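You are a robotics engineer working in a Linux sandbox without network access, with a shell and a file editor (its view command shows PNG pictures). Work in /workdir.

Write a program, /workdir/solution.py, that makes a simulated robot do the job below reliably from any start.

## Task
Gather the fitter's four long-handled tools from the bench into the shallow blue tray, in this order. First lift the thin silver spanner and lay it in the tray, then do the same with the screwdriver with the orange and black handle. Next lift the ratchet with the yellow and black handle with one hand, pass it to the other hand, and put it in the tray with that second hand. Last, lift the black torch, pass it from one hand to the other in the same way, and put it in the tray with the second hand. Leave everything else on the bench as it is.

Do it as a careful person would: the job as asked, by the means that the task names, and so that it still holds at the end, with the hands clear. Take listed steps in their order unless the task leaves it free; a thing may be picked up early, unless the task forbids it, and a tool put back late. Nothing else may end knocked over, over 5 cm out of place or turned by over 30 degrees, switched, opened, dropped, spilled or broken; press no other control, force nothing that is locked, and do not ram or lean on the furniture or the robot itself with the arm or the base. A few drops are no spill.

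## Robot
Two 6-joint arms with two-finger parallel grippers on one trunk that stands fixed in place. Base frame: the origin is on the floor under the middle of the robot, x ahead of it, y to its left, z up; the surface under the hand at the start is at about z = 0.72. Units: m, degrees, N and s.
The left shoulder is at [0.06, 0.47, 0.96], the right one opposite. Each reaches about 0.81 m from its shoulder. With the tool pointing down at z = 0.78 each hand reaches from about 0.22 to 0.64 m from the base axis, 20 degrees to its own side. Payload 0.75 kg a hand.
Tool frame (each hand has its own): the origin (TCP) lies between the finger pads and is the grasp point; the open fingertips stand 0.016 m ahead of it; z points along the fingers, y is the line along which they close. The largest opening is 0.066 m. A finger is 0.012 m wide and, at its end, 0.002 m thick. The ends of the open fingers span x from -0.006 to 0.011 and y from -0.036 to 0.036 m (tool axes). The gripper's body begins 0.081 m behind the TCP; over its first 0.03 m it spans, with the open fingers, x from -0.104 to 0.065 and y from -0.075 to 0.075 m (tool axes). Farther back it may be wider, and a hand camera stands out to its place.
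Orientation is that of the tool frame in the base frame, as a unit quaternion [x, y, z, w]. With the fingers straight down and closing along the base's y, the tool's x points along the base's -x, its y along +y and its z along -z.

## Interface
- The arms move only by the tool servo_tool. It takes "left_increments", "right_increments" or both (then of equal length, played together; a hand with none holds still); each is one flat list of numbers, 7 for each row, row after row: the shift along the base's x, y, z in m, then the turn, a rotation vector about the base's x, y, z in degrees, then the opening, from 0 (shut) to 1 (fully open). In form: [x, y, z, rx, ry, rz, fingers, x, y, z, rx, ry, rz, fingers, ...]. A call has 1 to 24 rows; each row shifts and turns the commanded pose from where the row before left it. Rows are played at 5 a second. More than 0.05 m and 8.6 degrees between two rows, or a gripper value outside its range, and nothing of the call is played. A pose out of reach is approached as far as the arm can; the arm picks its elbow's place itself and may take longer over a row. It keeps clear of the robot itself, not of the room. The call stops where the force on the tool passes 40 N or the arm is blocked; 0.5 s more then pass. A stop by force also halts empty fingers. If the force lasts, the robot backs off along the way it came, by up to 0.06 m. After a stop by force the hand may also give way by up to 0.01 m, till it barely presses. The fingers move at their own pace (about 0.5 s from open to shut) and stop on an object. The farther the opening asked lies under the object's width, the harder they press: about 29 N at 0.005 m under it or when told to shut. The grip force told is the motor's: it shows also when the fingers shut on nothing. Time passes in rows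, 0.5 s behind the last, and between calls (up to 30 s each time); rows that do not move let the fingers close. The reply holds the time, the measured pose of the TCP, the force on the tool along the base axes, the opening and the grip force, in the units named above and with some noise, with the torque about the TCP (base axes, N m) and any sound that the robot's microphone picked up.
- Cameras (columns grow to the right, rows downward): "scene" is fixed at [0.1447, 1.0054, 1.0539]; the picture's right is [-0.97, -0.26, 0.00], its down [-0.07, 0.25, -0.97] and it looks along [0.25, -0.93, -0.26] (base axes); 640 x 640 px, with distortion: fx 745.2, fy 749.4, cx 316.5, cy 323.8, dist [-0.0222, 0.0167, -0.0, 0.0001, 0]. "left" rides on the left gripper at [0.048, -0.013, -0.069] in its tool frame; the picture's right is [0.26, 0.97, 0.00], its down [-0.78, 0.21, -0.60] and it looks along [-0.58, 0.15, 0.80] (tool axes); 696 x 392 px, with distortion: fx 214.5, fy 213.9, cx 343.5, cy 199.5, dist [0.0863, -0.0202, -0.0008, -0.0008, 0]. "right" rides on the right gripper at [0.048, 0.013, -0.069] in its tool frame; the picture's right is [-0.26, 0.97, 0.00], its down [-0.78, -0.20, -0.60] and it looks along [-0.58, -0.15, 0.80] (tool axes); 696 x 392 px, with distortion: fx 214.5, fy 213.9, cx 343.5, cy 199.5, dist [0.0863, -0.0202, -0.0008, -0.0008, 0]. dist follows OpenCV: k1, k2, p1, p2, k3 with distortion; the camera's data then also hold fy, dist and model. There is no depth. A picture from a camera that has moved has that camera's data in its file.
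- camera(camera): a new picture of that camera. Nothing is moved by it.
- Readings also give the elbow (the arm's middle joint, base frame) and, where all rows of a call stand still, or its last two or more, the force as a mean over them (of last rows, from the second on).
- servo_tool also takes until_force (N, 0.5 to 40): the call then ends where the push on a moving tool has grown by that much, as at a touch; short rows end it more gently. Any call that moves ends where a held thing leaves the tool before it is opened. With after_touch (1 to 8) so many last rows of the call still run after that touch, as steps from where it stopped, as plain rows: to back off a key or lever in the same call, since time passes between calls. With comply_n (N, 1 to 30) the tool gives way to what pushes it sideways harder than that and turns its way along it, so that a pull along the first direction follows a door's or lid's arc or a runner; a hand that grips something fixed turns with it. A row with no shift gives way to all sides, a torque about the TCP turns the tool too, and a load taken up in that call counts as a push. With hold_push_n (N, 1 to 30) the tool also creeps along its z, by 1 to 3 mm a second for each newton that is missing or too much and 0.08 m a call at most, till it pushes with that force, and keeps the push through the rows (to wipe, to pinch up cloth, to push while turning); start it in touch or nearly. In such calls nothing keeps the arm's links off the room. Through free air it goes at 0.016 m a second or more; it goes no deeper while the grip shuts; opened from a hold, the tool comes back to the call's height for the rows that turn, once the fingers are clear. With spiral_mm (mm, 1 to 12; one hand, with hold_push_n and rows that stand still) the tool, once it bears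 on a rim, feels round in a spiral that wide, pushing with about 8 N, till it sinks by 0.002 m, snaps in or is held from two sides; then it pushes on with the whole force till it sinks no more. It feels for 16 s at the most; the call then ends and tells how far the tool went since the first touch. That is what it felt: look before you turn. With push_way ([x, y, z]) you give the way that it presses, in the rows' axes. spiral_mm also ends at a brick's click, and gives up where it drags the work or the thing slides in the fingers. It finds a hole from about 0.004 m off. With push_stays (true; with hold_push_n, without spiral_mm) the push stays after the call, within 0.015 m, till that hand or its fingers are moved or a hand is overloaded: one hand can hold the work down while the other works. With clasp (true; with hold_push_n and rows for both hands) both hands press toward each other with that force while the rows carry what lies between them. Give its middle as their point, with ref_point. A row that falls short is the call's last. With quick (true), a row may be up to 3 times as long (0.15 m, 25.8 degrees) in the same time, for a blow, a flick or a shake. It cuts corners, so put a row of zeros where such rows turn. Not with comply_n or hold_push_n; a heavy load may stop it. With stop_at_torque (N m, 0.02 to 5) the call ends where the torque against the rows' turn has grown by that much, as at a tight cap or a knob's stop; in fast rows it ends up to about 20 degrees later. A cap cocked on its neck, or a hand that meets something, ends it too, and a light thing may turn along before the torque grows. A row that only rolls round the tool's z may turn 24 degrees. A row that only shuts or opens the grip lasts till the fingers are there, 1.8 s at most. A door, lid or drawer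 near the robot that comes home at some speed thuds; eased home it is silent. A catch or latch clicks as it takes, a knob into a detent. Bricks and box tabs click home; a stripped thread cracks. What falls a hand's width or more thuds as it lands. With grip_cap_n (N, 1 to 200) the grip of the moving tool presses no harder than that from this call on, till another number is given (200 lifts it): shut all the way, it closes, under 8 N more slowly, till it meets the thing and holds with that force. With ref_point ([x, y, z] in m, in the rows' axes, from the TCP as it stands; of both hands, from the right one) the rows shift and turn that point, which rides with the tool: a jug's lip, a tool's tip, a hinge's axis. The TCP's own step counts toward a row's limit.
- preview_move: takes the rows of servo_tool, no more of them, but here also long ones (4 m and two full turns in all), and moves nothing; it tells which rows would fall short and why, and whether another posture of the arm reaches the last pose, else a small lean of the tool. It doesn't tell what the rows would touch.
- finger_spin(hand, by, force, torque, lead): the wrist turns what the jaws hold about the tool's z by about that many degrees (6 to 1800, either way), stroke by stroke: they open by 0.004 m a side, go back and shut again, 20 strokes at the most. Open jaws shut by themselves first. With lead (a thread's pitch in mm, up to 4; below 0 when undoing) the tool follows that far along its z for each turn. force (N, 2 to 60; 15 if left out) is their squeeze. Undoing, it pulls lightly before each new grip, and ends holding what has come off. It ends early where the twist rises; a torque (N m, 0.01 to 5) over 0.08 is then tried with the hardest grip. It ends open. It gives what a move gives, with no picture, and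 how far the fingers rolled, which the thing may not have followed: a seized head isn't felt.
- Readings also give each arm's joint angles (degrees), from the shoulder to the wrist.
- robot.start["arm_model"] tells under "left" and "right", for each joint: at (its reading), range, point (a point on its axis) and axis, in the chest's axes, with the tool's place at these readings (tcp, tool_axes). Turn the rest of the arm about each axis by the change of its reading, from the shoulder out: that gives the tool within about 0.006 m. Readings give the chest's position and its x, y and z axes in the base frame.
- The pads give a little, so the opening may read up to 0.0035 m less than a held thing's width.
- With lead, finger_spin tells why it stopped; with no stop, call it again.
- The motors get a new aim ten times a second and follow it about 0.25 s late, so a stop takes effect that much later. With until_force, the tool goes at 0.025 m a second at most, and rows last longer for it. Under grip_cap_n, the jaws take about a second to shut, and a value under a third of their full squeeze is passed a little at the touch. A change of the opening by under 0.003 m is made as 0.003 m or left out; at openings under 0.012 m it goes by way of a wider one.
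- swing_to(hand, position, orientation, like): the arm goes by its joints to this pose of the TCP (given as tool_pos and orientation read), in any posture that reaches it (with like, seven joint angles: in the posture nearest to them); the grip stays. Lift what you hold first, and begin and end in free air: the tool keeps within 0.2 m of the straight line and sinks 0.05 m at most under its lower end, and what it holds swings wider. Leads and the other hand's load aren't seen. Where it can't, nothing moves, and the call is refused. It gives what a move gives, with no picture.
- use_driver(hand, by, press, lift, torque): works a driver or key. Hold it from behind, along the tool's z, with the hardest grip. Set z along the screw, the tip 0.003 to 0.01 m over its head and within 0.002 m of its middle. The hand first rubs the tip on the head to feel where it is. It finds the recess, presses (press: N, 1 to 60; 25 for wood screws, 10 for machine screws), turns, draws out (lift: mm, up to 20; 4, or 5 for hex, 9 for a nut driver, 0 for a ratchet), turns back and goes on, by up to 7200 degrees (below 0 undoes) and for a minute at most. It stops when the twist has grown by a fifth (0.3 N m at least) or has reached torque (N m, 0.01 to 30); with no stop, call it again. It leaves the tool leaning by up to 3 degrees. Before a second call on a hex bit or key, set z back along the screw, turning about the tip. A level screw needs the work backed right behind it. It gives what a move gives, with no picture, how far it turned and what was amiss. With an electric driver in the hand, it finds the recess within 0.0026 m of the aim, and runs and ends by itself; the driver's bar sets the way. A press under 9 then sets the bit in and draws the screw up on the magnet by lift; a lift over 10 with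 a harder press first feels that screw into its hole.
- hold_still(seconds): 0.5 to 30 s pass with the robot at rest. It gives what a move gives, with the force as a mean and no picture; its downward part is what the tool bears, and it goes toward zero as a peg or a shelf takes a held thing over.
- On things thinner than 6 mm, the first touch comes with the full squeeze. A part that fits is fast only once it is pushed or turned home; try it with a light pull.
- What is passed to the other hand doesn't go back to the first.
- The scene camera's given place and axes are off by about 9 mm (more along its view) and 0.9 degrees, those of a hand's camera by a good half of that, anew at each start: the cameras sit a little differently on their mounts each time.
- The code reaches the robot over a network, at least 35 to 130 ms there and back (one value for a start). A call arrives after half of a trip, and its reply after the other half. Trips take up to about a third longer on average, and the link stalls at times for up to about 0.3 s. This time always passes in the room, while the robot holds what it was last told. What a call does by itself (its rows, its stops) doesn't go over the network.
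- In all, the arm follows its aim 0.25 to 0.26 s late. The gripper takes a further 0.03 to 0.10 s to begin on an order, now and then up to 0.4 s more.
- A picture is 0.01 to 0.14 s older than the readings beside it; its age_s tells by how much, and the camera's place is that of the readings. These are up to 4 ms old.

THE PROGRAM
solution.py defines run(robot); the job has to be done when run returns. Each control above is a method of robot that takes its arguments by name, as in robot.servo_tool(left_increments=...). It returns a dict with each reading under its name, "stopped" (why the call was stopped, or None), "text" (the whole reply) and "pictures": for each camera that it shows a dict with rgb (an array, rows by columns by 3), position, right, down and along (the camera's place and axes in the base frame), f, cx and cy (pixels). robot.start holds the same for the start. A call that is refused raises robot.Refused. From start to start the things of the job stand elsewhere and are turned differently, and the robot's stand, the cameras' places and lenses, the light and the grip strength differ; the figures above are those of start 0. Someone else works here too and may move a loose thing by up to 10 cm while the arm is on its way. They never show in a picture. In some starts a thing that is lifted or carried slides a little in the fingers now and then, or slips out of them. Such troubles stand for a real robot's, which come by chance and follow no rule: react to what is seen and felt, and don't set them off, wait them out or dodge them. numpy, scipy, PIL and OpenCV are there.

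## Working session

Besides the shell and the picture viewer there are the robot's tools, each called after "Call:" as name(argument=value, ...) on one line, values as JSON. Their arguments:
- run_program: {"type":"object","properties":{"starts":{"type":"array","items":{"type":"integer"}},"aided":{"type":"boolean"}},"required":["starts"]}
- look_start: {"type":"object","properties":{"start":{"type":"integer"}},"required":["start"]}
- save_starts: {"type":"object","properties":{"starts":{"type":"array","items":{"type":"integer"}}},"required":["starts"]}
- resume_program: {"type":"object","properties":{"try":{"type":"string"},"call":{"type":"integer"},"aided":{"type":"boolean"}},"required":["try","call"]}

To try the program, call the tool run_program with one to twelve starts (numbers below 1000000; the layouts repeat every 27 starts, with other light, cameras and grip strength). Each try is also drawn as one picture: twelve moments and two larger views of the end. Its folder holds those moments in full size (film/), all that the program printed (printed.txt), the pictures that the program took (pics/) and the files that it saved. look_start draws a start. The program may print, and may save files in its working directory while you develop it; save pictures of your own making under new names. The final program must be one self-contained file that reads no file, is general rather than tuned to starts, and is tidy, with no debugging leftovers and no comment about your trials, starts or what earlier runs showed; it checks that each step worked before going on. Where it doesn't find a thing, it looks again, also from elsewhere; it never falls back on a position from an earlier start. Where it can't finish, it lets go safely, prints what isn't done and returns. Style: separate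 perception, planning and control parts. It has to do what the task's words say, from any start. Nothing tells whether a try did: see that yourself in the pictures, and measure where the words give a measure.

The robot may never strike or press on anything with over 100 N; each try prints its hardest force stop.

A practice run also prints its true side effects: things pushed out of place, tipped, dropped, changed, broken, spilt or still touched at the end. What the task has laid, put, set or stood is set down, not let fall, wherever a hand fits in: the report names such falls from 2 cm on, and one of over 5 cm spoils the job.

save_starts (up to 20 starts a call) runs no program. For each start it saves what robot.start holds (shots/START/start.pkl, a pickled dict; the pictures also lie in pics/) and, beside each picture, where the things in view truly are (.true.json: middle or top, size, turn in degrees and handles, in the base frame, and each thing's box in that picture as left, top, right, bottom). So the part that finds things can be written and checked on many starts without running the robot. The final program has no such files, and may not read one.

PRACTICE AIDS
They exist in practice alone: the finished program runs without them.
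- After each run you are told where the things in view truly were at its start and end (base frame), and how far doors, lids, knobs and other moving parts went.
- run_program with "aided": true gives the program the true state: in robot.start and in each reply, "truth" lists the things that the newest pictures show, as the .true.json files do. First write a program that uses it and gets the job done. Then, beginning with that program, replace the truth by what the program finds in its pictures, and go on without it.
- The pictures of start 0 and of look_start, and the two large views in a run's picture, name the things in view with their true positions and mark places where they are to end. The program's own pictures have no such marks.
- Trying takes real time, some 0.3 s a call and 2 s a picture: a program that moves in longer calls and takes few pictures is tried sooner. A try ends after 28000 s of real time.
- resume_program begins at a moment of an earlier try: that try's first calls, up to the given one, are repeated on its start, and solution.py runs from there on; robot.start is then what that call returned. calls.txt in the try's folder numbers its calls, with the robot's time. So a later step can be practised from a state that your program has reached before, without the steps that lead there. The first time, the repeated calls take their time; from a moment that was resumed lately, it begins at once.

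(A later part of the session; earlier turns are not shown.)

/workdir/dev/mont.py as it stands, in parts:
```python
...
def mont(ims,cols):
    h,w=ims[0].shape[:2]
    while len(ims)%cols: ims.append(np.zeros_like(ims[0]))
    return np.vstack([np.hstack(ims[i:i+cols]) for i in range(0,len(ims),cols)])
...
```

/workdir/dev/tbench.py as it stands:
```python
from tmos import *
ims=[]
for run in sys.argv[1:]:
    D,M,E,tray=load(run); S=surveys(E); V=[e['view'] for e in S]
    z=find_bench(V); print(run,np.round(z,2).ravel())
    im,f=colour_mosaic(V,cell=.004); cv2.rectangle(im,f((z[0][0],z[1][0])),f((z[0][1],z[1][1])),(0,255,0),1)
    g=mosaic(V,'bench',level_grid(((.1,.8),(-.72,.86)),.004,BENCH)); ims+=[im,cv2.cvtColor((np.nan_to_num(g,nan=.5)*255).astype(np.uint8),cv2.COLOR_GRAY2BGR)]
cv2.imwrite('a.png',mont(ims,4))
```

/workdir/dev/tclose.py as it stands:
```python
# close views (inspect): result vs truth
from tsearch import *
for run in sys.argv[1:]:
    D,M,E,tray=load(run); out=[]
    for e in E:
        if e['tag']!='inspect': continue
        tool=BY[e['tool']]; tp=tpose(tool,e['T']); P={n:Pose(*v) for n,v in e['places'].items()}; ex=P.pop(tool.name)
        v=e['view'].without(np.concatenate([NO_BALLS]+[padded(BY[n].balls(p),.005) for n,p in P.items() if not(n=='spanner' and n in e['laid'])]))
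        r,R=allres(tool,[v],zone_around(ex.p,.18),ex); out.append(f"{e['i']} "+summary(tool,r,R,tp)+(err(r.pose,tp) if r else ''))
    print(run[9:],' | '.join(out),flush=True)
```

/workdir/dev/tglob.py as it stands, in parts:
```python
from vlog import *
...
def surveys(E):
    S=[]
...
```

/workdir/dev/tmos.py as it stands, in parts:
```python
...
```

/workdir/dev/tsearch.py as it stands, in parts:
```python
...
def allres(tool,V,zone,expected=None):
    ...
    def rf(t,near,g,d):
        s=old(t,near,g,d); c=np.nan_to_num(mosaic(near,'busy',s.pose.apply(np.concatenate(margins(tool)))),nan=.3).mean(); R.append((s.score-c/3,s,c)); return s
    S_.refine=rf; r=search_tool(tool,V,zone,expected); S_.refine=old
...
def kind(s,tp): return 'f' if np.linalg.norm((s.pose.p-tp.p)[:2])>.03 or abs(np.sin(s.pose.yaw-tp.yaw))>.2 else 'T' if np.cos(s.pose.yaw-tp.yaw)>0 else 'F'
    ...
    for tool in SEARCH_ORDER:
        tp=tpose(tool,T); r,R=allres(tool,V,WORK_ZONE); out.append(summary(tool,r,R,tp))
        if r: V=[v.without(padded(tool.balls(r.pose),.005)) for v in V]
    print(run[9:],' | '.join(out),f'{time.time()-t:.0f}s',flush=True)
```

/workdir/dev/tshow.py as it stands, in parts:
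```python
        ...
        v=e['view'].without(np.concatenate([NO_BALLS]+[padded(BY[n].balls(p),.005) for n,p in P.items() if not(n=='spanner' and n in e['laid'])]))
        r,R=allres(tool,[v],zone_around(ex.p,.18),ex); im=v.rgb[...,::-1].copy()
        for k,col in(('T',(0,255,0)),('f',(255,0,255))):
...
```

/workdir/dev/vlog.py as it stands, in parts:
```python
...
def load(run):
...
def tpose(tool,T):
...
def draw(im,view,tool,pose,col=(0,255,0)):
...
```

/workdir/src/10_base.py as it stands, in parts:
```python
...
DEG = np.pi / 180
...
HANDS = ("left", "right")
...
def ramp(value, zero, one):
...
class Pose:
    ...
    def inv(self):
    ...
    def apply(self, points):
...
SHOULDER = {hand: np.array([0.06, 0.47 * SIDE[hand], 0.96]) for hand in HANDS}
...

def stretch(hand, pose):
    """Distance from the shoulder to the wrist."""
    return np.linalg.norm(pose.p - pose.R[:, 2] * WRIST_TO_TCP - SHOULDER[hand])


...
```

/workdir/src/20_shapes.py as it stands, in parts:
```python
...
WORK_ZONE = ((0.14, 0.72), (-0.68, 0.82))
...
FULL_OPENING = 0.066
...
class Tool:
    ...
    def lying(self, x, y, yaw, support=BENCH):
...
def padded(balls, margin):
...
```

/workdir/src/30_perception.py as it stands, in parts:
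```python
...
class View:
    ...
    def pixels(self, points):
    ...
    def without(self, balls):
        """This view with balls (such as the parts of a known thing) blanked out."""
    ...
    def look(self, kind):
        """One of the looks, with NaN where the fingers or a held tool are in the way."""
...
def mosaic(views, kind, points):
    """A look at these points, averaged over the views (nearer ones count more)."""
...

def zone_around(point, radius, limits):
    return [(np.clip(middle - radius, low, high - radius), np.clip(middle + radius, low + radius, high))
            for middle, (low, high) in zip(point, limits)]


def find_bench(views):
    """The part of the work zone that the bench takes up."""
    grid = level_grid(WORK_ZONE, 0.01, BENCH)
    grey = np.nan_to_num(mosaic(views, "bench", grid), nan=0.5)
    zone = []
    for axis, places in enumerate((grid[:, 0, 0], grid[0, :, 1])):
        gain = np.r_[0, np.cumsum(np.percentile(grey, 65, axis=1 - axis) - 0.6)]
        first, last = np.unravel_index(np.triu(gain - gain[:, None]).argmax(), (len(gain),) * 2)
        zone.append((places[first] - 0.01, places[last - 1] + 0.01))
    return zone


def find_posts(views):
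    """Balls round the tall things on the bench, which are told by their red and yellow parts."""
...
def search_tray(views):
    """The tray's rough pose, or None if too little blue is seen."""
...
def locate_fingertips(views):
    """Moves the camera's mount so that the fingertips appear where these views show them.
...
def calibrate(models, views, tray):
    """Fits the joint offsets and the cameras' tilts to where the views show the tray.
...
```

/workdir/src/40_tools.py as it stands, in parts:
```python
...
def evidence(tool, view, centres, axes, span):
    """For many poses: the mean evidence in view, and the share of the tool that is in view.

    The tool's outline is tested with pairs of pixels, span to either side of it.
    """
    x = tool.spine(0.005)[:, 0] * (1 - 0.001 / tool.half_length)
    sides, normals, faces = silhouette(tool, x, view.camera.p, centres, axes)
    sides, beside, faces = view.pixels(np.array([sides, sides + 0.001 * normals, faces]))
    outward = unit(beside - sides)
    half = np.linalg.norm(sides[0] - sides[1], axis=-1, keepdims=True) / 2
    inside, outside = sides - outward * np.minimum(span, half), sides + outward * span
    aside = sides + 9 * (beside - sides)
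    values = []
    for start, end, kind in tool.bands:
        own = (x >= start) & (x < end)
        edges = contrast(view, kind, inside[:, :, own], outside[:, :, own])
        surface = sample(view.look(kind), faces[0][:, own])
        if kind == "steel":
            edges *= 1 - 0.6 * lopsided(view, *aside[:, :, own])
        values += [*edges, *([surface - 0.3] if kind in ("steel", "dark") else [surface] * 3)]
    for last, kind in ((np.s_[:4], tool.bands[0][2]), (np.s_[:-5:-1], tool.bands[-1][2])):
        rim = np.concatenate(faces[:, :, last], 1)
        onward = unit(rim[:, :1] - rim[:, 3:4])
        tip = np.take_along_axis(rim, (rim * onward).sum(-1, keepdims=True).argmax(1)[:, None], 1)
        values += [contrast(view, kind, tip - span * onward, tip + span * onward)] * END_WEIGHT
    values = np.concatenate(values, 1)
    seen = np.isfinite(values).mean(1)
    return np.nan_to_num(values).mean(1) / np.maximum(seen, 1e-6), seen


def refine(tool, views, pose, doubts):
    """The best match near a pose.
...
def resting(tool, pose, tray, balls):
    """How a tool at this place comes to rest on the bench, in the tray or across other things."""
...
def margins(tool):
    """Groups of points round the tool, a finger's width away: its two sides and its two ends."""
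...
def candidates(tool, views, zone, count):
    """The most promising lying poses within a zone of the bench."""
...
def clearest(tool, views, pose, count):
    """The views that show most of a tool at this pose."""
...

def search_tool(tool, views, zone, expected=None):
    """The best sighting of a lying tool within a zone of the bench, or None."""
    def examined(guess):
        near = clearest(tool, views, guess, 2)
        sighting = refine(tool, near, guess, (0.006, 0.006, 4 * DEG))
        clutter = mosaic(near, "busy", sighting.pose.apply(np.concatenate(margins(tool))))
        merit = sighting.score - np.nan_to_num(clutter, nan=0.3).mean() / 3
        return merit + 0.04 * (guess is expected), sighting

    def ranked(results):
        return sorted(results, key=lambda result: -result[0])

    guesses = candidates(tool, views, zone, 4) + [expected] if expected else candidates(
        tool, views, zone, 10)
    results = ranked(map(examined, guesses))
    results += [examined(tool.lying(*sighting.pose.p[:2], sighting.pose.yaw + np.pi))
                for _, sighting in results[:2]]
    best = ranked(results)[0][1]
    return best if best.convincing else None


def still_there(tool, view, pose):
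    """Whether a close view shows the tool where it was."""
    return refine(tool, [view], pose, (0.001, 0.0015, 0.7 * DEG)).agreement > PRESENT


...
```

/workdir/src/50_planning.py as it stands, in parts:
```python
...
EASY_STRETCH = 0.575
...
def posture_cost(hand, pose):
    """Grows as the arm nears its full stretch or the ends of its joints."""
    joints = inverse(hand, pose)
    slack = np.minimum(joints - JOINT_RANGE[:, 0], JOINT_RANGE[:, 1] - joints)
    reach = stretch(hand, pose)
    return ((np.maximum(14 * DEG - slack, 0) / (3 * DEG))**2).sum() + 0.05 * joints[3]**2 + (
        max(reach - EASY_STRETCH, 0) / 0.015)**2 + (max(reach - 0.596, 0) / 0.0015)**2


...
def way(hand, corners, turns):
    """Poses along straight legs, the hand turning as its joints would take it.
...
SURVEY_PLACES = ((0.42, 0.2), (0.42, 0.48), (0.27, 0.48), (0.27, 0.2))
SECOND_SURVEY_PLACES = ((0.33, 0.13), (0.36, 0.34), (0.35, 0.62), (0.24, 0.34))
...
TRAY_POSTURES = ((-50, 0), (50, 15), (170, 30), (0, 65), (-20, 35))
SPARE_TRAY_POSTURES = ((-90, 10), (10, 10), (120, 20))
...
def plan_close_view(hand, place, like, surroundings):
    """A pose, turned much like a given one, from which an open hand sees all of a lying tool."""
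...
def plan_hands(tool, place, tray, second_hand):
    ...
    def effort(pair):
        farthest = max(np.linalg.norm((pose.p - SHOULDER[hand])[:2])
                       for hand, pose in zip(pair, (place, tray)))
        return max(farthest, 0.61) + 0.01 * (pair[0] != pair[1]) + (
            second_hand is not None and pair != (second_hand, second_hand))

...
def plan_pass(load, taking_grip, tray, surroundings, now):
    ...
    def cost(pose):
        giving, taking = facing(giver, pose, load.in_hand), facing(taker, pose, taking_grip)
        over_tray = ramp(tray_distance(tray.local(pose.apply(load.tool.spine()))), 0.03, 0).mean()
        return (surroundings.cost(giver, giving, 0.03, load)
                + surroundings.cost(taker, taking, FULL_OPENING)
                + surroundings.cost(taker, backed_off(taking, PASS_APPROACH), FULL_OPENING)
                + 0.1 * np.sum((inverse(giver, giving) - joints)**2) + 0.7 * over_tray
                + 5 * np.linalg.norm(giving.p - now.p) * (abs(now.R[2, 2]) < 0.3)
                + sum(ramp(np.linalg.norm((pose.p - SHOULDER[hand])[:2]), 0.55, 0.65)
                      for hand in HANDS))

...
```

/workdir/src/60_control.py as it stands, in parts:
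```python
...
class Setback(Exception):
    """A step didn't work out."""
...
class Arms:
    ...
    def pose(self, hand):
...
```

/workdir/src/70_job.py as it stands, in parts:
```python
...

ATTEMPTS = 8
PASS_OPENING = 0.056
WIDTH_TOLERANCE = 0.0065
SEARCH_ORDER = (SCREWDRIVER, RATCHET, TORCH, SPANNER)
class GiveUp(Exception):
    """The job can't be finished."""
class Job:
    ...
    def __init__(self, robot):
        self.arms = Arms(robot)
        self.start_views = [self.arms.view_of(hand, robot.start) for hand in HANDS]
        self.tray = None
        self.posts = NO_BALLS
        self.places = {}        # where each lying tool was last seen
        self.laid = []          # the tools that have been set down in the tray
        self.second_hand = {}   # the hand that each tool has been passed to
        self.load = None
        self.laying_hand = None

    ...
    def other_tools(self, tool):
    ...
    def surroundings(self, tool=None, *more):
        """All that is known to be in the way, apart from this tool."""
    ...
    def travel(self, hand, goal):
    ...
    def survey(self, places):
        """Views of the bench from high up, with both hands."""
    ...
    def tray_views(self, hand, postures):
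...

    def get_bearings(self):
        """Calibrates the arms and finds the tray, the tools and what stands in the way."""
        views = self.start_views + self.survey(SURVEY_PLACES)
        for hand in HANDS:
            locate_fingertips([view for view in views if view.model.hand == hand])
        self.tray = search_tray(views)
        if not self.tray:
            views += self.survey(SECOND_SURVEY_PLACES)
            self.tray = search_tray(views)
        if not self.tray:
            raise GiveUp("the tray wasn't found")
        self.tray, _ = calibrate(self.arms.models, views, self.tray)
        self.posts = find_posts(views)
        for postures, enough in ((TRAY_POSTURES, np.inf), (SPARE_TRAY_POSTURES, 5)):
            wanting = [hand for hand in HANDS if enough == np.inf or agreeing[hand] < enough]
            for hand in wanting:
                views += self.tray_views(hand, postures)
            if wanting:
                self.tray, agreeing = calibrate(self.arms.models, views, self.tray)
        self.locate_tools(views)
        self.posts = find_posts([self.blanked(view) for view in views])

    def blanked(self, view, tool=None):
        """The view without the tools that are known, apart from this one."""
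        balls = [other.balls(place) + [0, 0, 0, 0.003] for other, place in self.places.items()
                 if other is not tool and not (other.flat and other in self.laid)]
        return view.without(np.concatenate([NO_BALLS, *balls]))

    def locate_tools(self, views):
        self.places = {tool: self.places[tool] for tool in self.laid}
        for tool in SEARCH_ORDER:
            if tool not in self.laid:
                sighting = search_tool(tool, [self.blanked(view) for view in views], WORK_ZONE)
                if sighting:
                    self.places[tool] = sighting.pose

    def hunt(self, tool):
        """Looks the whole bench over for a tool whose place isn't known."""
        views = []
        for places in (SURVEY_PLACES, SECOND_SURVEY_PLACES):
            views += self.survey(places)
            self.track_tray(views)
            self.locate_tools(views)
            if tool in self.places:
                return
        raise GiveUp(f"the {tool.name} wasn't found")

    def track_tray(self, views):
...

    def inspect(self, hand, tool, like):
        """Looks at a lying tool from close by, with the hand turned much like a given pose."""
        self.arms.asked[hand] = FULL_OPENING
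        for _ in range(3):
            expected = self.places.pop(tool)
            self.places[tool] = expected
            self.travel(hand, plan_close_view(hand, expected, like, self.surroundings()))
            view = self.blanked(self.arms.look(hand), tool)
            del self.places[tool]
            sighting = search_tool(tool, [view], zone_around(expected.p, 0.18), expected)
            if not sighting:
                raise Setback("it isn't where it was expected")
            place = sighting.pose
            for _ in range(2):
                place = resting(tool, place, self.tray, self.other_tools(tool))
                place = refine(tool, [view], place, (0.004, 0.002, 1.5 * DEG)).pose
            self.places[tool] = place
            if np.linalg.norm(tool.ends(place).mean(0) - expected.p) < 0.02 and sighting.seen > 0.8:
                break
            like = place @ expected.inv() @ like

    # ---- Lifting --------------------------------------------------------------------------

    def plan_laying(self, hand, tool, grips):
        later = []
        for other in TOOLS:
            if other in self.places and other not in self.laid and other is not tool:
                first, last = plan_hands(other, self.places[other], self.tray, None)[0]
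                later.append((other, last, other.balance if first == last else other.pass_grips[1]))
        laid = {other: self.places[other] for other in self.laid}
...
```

View /workdir/dev/a.png

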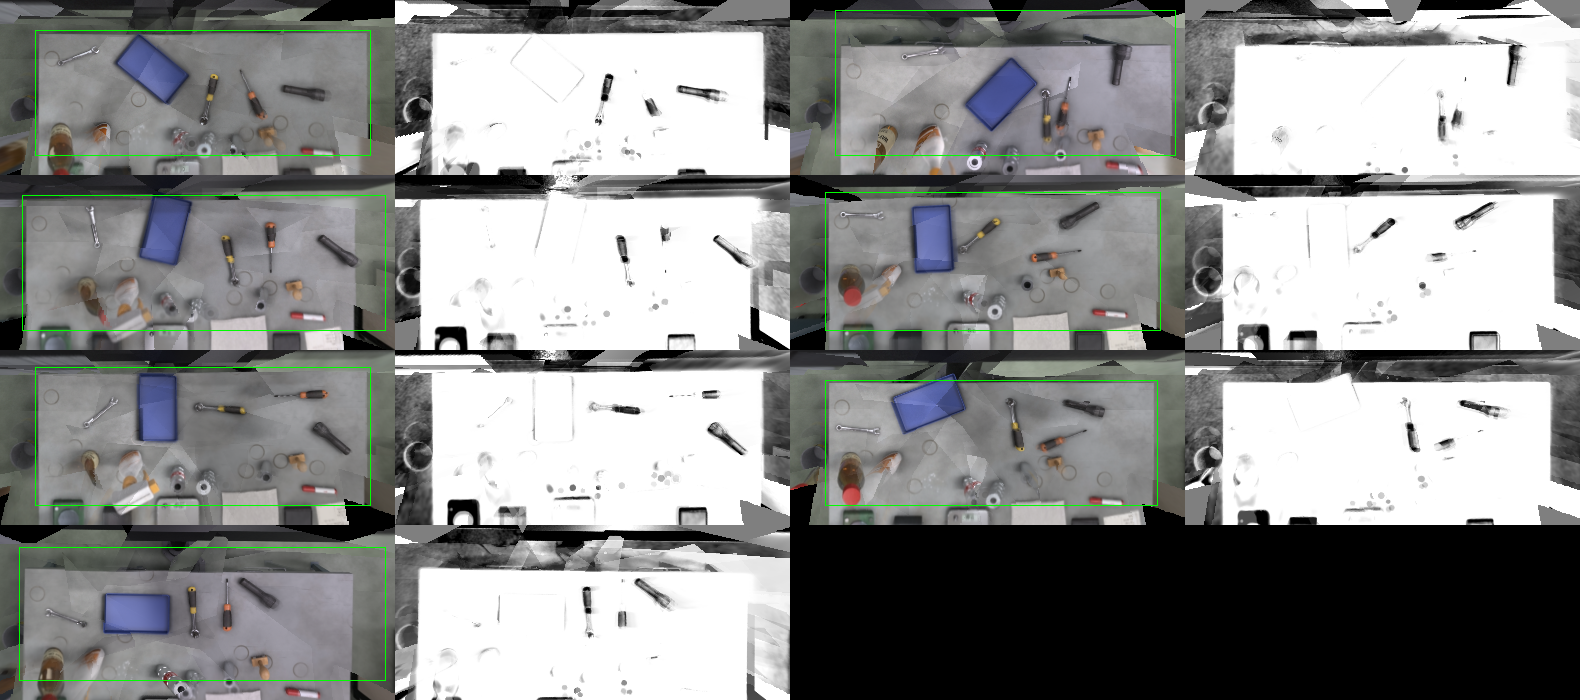

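```bash
cd /workdir; python3 - <<'E'
p='src/30_perception.py'; s=open(p).read()
s=s.replace("np.percentile(grey, 65, axis=1 - axis) - 0.6)]","np.median(grey, axis=1 - axis) - 0.9)]")
s=s.replace('''def zone_around(point, radius, limits):
    return [(np.clip(middle - radius, low, high - radius), np.clip(middle + radius, low + radius, high))
            for middle, (low, high) in zip(point, limits)]
''','''def zone_around(point, radius, limits):
    middle = np.clip(point[:2], *np.transpose(limits))
    return [np.clip([at - radius, at + radius], *limit) for at, limit in zip(middle, limits)]
''')
open(p,'w').write(s)
p='src/40_tools.py'; s=open(p).read()
s=s.replace('''        values += [*edges, *([surface - 0.3] if kind in ("steel", "dark") else [surface] * 3)]
''','''        plain = kind in ("steel", "dark")
        values += [*edges, *([np.minimum(surface - 0.3, 0.35)] if plain else [surface] * 3)]
''')
s=s.replace('''        merit = sighting.score - np.nan_to_num(clutter, nan=0.3).mean() / 3
        return merit + 0.04 * (guess is expected), sighting
''','''        surprise = min(np.linalg.norm(sighting.pose.p - expected.p), 0.15) if expected else 0
        return sighting.score - np.nan_to_num(clutter, nan=0.3).mean() / 3 - surprise, sighting
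''')
open(p,'w').write(s)
p='src/70_job.py'; s=open(p).read()
s=s.replace("        self.tray = None\n","        self.bench = WORK_ZONE\n        self.tray = None\n")
s=s.replace("        self.locate_tools(views)\n        self.posts =","        self.bench = find_bench(views)\n        self.locate_tools(views)\n        self.posts =")
s=s.replace('''    def blanked(self, view, tool=None):
        """The view without the tools that are known, apart from this one."""
        balls = [other.balls(place) + [0, 0, 0, 0.003] for other, place in self.places.items()
''','''    def blanked(self, view, tool=None, margin=0.004):
        """The view without the tools that are known, apart from this one."""
        balls = [padded(other.balls(place), margin) for other, place in self.places.items()
''')
s=s.replace("search_tool(tool, [self.blanked(view) for view in views], WORK_ZONE)","search_tool(tool, [self.blanked(view, margin=0.01) for view in views],\n                                       self.bench)")
s=s.replace("zone_around(expected.p, 0.18)","zone_around(expected.p, 0.18, self.bench)")
s=s.replace('''            if tool in self.places:
                return
        raise GiveUp''','''            if tool in self.places:
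                return
            self.bench = WORK_ZONE
        raise GiveUp''')
open(p,'w').write(s)
E
./build.sh; cd dev; sed -i 's/allres(tool,V,WORK_ZONE)/allres(tool,V,Z)/; s/T=S\[-1\]\[.T.\]; out=\[\]; t=time.time()/T=S[-1]["T"]; out=[]; t=time.time(); Z=find_bench(V)/; s/tool.balls(r.pose),.005/tool.balls(r.pose),.01/; s/R.append((s.score-c\/3,s,c))/R.append((s.score-c\/3-(min(np.linalg.norm(s.pose.p-expected.p),.15) if expected else 0),s,c))/' tsearch.py
sed -i 's/zone_around(ex.p,.18)/zone_around(ex.p,.18,Z)/; s/D,M,E,tray=load(run)/D,M,E,tray=load(run); Z=find_bench([e["view"] for e in surveys(E)])/' tclose.py tshow.py
R="011_start0 013_start24 013_start7 013_start3 013_start18 013_start14 013_start26"; python3 tbench.py $R; python3 tsearch.py $R > o1.txt & python3 tclose.py 013_start7 013_start18 > o2.txt; wait; cat o1.txt o2.txt
```

```text
011_start0 [ 0.23  0.72 -0.57  0.75]
013_start24 [ 0.28  0.72 -0.53  0.82]
013_start7 [ 0.19  0.72 -0.62  0.7 ]
013_start3 [ 0.18  0.72 -0.57  0.76]
013_start18 [ 0.18  0.72 -0.58  0.75]
013_start14 [ 0.22  0.72 -0.57  0.74]
013_start26 [ 0.28  0.72 -0.63  0.69]
0 scr:T T.32(.60) f.02(.33) | rat:T T.36(.63) f.06(.34) | tor:T T.32(.57) F.09(.39) f.02(.38) | spa:T T.23(.45) F.22(.45) f.06(.34) 9s
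24 scr:T T.21(.53) f-.00(.39) | rat:T T.23(.57) f.04(.43) | tor:T T.15(.48) F.06(.38) f-.04(.30) | spa:F T.20(.47) F.20(.47) f.07(.32) 8s
7 scr:T T.27(.62) f.08(.42) | rat:T T.25(.58) f.04(.35) | tor:T T.21(.49) F.02(.34) f-.05(.42) | spa:F T.34(.57) F.35(.58) f.19(.58) 7s
3 scr:T T.42(.64) f.11(.36) | rat:T T.32(.59) f.05(.33) | tor:T T.31(.56) F.01(.30) f-.07(.28) | spa:T T.30(.50) F.26(.50) f.17(.56) 7s
18 scr:T T.40(.63) f.01(.28) | rat:T T.24(.57) f.05(.34) | tor:T T.26(.57) F.06(.36) f-.03(.29) | spa:T T.26(.46) F.25(.46) f.07(.35) 7s
14 scr:T T.37(.61) f.10(.40) | rat:T T.34(.62) f.02(.35) | tor:T T.32(.56) F.09(.36) f.09(.52) | spa:T T.27(.50) F.27(.49) f.06(.34) 7s
26 scr:T T.32(.62) f.02(.30) | rat:T T.35(.61) f.06(.39) | tor:T T.30(.58) F.02(.38) f-.04(.35) | spa:T T.22(.43) F.21(.43) f.03(.27) 7s
7 18 spa:T T.30(.52) F.29(.52) f-.24(.19)(-14,0,-2) | 23 spa:T T.34(.58) F.29(.57) f-.21(.23)(-19,-4,-1) | 24 scr:T T.39(.64) f.06(.57)(8,6,0) | 29 scr:T T.26(.61) f.04(.59)(11,11,1) | 30 rat:T T.42(.66) f.01(.47)(11,3,0) | 36 rat:T T.16(.54) f-.12(.36)(-22,3,2) | 37 tor:T T.23(.50) F.03(.34) f-.19(.25)(12,-0,1) | 38 tor:- T-.18(.37) F-.19(.35) f-.19(.31) | 39 tor:- f-.22(.27) | 48 tor:T T.23(.51) F.04(.34) f-.18(.27)(11,-1,1) | 54 tor:T T.23(.65) F-.07(.37) f-.19(.39)(18,3,0)
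18 18 spa:T T.28(.49) F.27(.48) f-.10(.23)(-5,-6,-1) | 23 spa:T T.23(.50) F.21(.48) f-.05(.35)(7,-3,-2) | 24 scr:T T.47(.69) f.06(.61)(-6,-3,-0) | 30 scr:T T.30(.63) f.03(.63)(-7,1,0) | 31 rat:T T.41(.65) f.03(.52)(-3,1,1) | 37 rat:T T.21(.64) f-.11(.46)(6,-1,-0) | 38 tor:T T.29(.54) F.04(.30) f-.10(.39)(-1,-7,2) | 44 tor:T T.25(.65) F.06(.48) f-.15(.26)(-8,2,0)
```

```bash
cd /workdir/dev; cat > tfalse.py <<'E'
from tsearch import *
ims=[]; tool=BY[sys.argv[1]]
for run in sys.argv[2:]:
    D,M,E,tray=load(run); S=surveys(E); V=[e['view'] for e in S]; T=S[-1]['T']; Z=find_bench(V); tp=tpose(tool,T)
    for o in SEARCH_ORDER[:SEARCH_ORDER.index(tool)]: V=[v.without(padded(o.balls(tpose(o,T)),.01)) for v in V]
    r,R=allres(tool,V,Z)
    for k in('TF','f'):
        x=next((x for x in R if kind(x[1],tp) in k),None)
        if not x: ims+=[np.zeros((240,240,3),np.uint8)]*2; continue
        print(run,k,x[1].pose.p,round(x[0],2),round(x[1].agreement,2),round(x[1].seen,2),round(x[2],2))
        for v in clearest(tool,V,x[1].pose,2):
            im=v.rgb[...,::-1].copy(); draw(im,v,tool,x[1].pose); c=v.pixels(x[1].pose.p)
            ims.append(cv2.resize(cv2.getRectSubPix(im,(160,160),(float(c[0]),float(c[1]))),(240,240)))
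cv2.imwrite('a.png',mont(ims,4))
E
python3 tfalse.py spanner 013_start7 013_start3 013_start24
```

```text
013_start7 TF [ 0.303 -0.343  0.724] 0.35 0.58 0.96 0.05
013_start7 f [ 0.696 -0.056  0.724] 0.19 0.58 1.0 0.59
013_start3 TF [ 0.26  -0.435  0.724] 0.3 0.5 1.0 0.02
013_start3 f [ 0.687 -0.008  0.724] 0.17 0.56 0.9 0.48
013_start24 TF [ 0.312 -0.185  0.724] 0.2 0.47 1.0 0.2
013_start24 f [0.565 0.39  0.724] 0.06 0.36 0.94 0.26
```

View /workdir/dev/a.png

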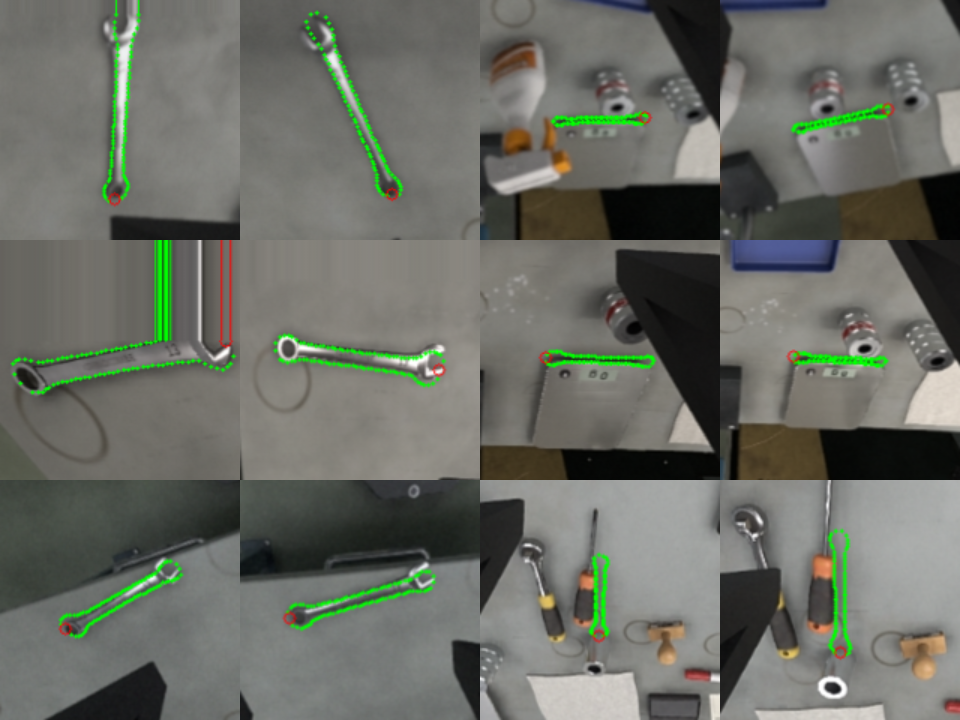

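```bash
cd /workdir; python3 - <<'E'
p='src/40_tools.py'; s=open(p).read()
a=s.index('def search_tool'); b=s.index('def still_there')
s=s[:a]+'''def search_tool(tool, views, zone, expected=None):
    """The best sighting of a lying tool within a zone of the bench, or None."""
    def examined(guess):
        near = clearest(tool, views, guess, 2)
        sighting = refine(tool, near, guess, (0.006, 0.006, 4 * DEG))
        clutter = mosaic(near, "busy", sighting.pose.apply(np.concatenate(margins(tool))))
        if expected:
            surprise = min(np.linalg.norm(sighting.pose.p - expected.p), 0.15)
        else:
            surprise = max(min(reach(hand, sighting.pose.p) for hand in HANDS) - 0.66, 0)
        return sighting.score - np.nan_to_num(clutter, nan=0.3).mean() / 2 - surprise, sighting

    def ranked(results):
        return [sighting for _, sighting in sorted(results, key=lambda result: -result[0])]

    guesses = candidates(tool, views, zone, 4 if expected else 10)
    results = [examined(guess) for guess in guesses + [expected] if guess]
    results += [examined(tool.lying(*sighting.pose.p[:2], sighting.pose.yaw + np.pi))
                for sighting in ranked(results)[:2]]
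    best = ranked(results)[0]
    return best if best.convincing else None


'''+s[b:]
open(p,'w').write(s)
p='src/10_base.py'; s=open(p).read()
s=s.replace('''def stretch(hand, pose):''','''def reach(hand, point):
    """Level distance from the shoulder to a point."""
    return np.linalg.norm((point - SHOULDER[hand])[:2])


def stretch(hand, pose):''')
open(p,'w').write(s)
p='src/50_planning.py'; s=open(p).read()
s=s.replace('''    reach = stretch(hand, pose)
    return ((np.maximum(14 * DEG - slack, 0) / (3 * DEG))**2).sum() + 0.05 * joints[3]**2 + (
        max(reach - EASY_STRETCH, 0) / 0.015)**2 + (max(reach - 0.596, 0) / 0.0015)**2
''','''    length = stretch(hand, pose)
    return ((np.maximum(14 * DEG - slack, 0) / (3 * DEG))**2).sum() + 0.05 * joints[3]**2 + (
        max(length - EASY_STRETCH, 0) / 0.015)**2 + (max(length - 0.596, 0) / 0.0015)**2
''')
s=s.replace('''        farthest = max(np.linalg.norm((pose.p - SHOULDER[hand])[:2])
                       for hand, pose in zip(pair, (place, tray)))
''','''        farthest = max(reach(pair[0], place.p), reach(pair[1], tray.p))
''')
s=s.replace('''                + sum(ramp(np.linalg.norm((pose.p - SHOULDER[hand])[:2]), 0.55, 0.65)
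                      for hand in HANDS))''','''                + sum(ramp(reach(hand, pose.p), 0.55, 0.65) for hand in HANDS))''')
open(p,'w').write(s)

p='src/70_job.py'; s=open(p).read()
a=s.index('    def get_bearings'); b=s.index('    def blanked')
s=s[:a]+'''    def get_bearings(self):
        """Calibrates the arms and finds the tray, the tools and what stands in the way."""
        views = self.start_views + self.survey(SURVEY_PLACES)
        for hand in HANDS:
            locate_fingertips([view for view in views if view.model.hand == hand])
        self.tray = search_tray(views)
        if not self.tray:
            views += self.survey(SECOND_SURVEY_PLACES)
            self.tray = search_tray(views)
        if not self.tray:
            raise GiveUp("the tray wasn't found")
        self.tray, _ = calibrate(self.arms.models, views, self.tray)
        self.posts = find_posts(views)
        unsure = HANDS
        for postures in (TRAY_POSTURES, SPARE_TRAY_POSTURES):
            for hand in unsure:
                views += self.tray_views(hand, postures)
            self.tray, agreeing = calibrate(self.arms.models, views, self.tray)
            unsure = [hand for hand in HANDS if agreeing[hand] < AGREEING_VIEWS]
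            if not unsure:
                break
        self.bench = find_bench(views)
        self.locate_tools(views)
        self.posts = find_posts([self.blanked(view) for view in views])

'''+s[b:]
s=s.replace("ATTEMPTS = 8\n","ATTEMPTS = 8\nAGREEING_VIEWS = 5\n")
a=s.index('    def inspect'); b=s.index('    # ---- Lifting')
s=s[:a]+'''    def spot(self, tool, view):
        """Finds a lying tool in a close view, near where it was last seen."""
        view, expected = self.blanked(view, tool), self.places[tool]
        sighting = search_tool(tool, [view], zone_around(expected.p, 0.18, self.bench), expected)
        for _ in range(2 * bool(sighting)):
            place = resting(tool, sighting.pose, self.tray, self.other_tools(tool))
            sighting = refine(tool, [view], place, (0.004, 0.002, 1.5 * DEG))
        return sighting

    def inspect(self, hand, tool, like):
        """Looks at a lying tool from close by, with the hand turned much like a given pose."""
        self.arms.asked[hand] = FULL_OPENING
        for _ in range(3):
            expected = self.places[tool]
            self.travel(hand, plan_close_view(hand, expected, like, self.surroundings()))
            sighting = self.spot(tool, self.arms.look(hand))
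            if not sighting:
                del self.places[tool]
                raise Setback("it isn't where it was expected")
            self.places[tool] = sighting.pose
            if np.linalg.norm(sighting.pose.p - expected.p) < 0.02 and sighting.seen > 0.8:
                break
            like = sighting.pose @ expected.inv() @ like

'''+s[b:]
open(p,'w').write(s)
E
sed -i 's/R.append((s.score-c\/3-(min(np.linalg.norm(s.pose.p-expected.p),.15) if expected else 0),s,c))/R.append((s.score-c\/2-(min(np.linalg.norm(s.pose.p-expected.p),.15) if expected else max(min(reach(h,s.pose.p) for h in HANDS)-.66,0)),s,c))/' dev/tsearch.py
./build.sh dev/spy.py
```

```text
(no output)
```

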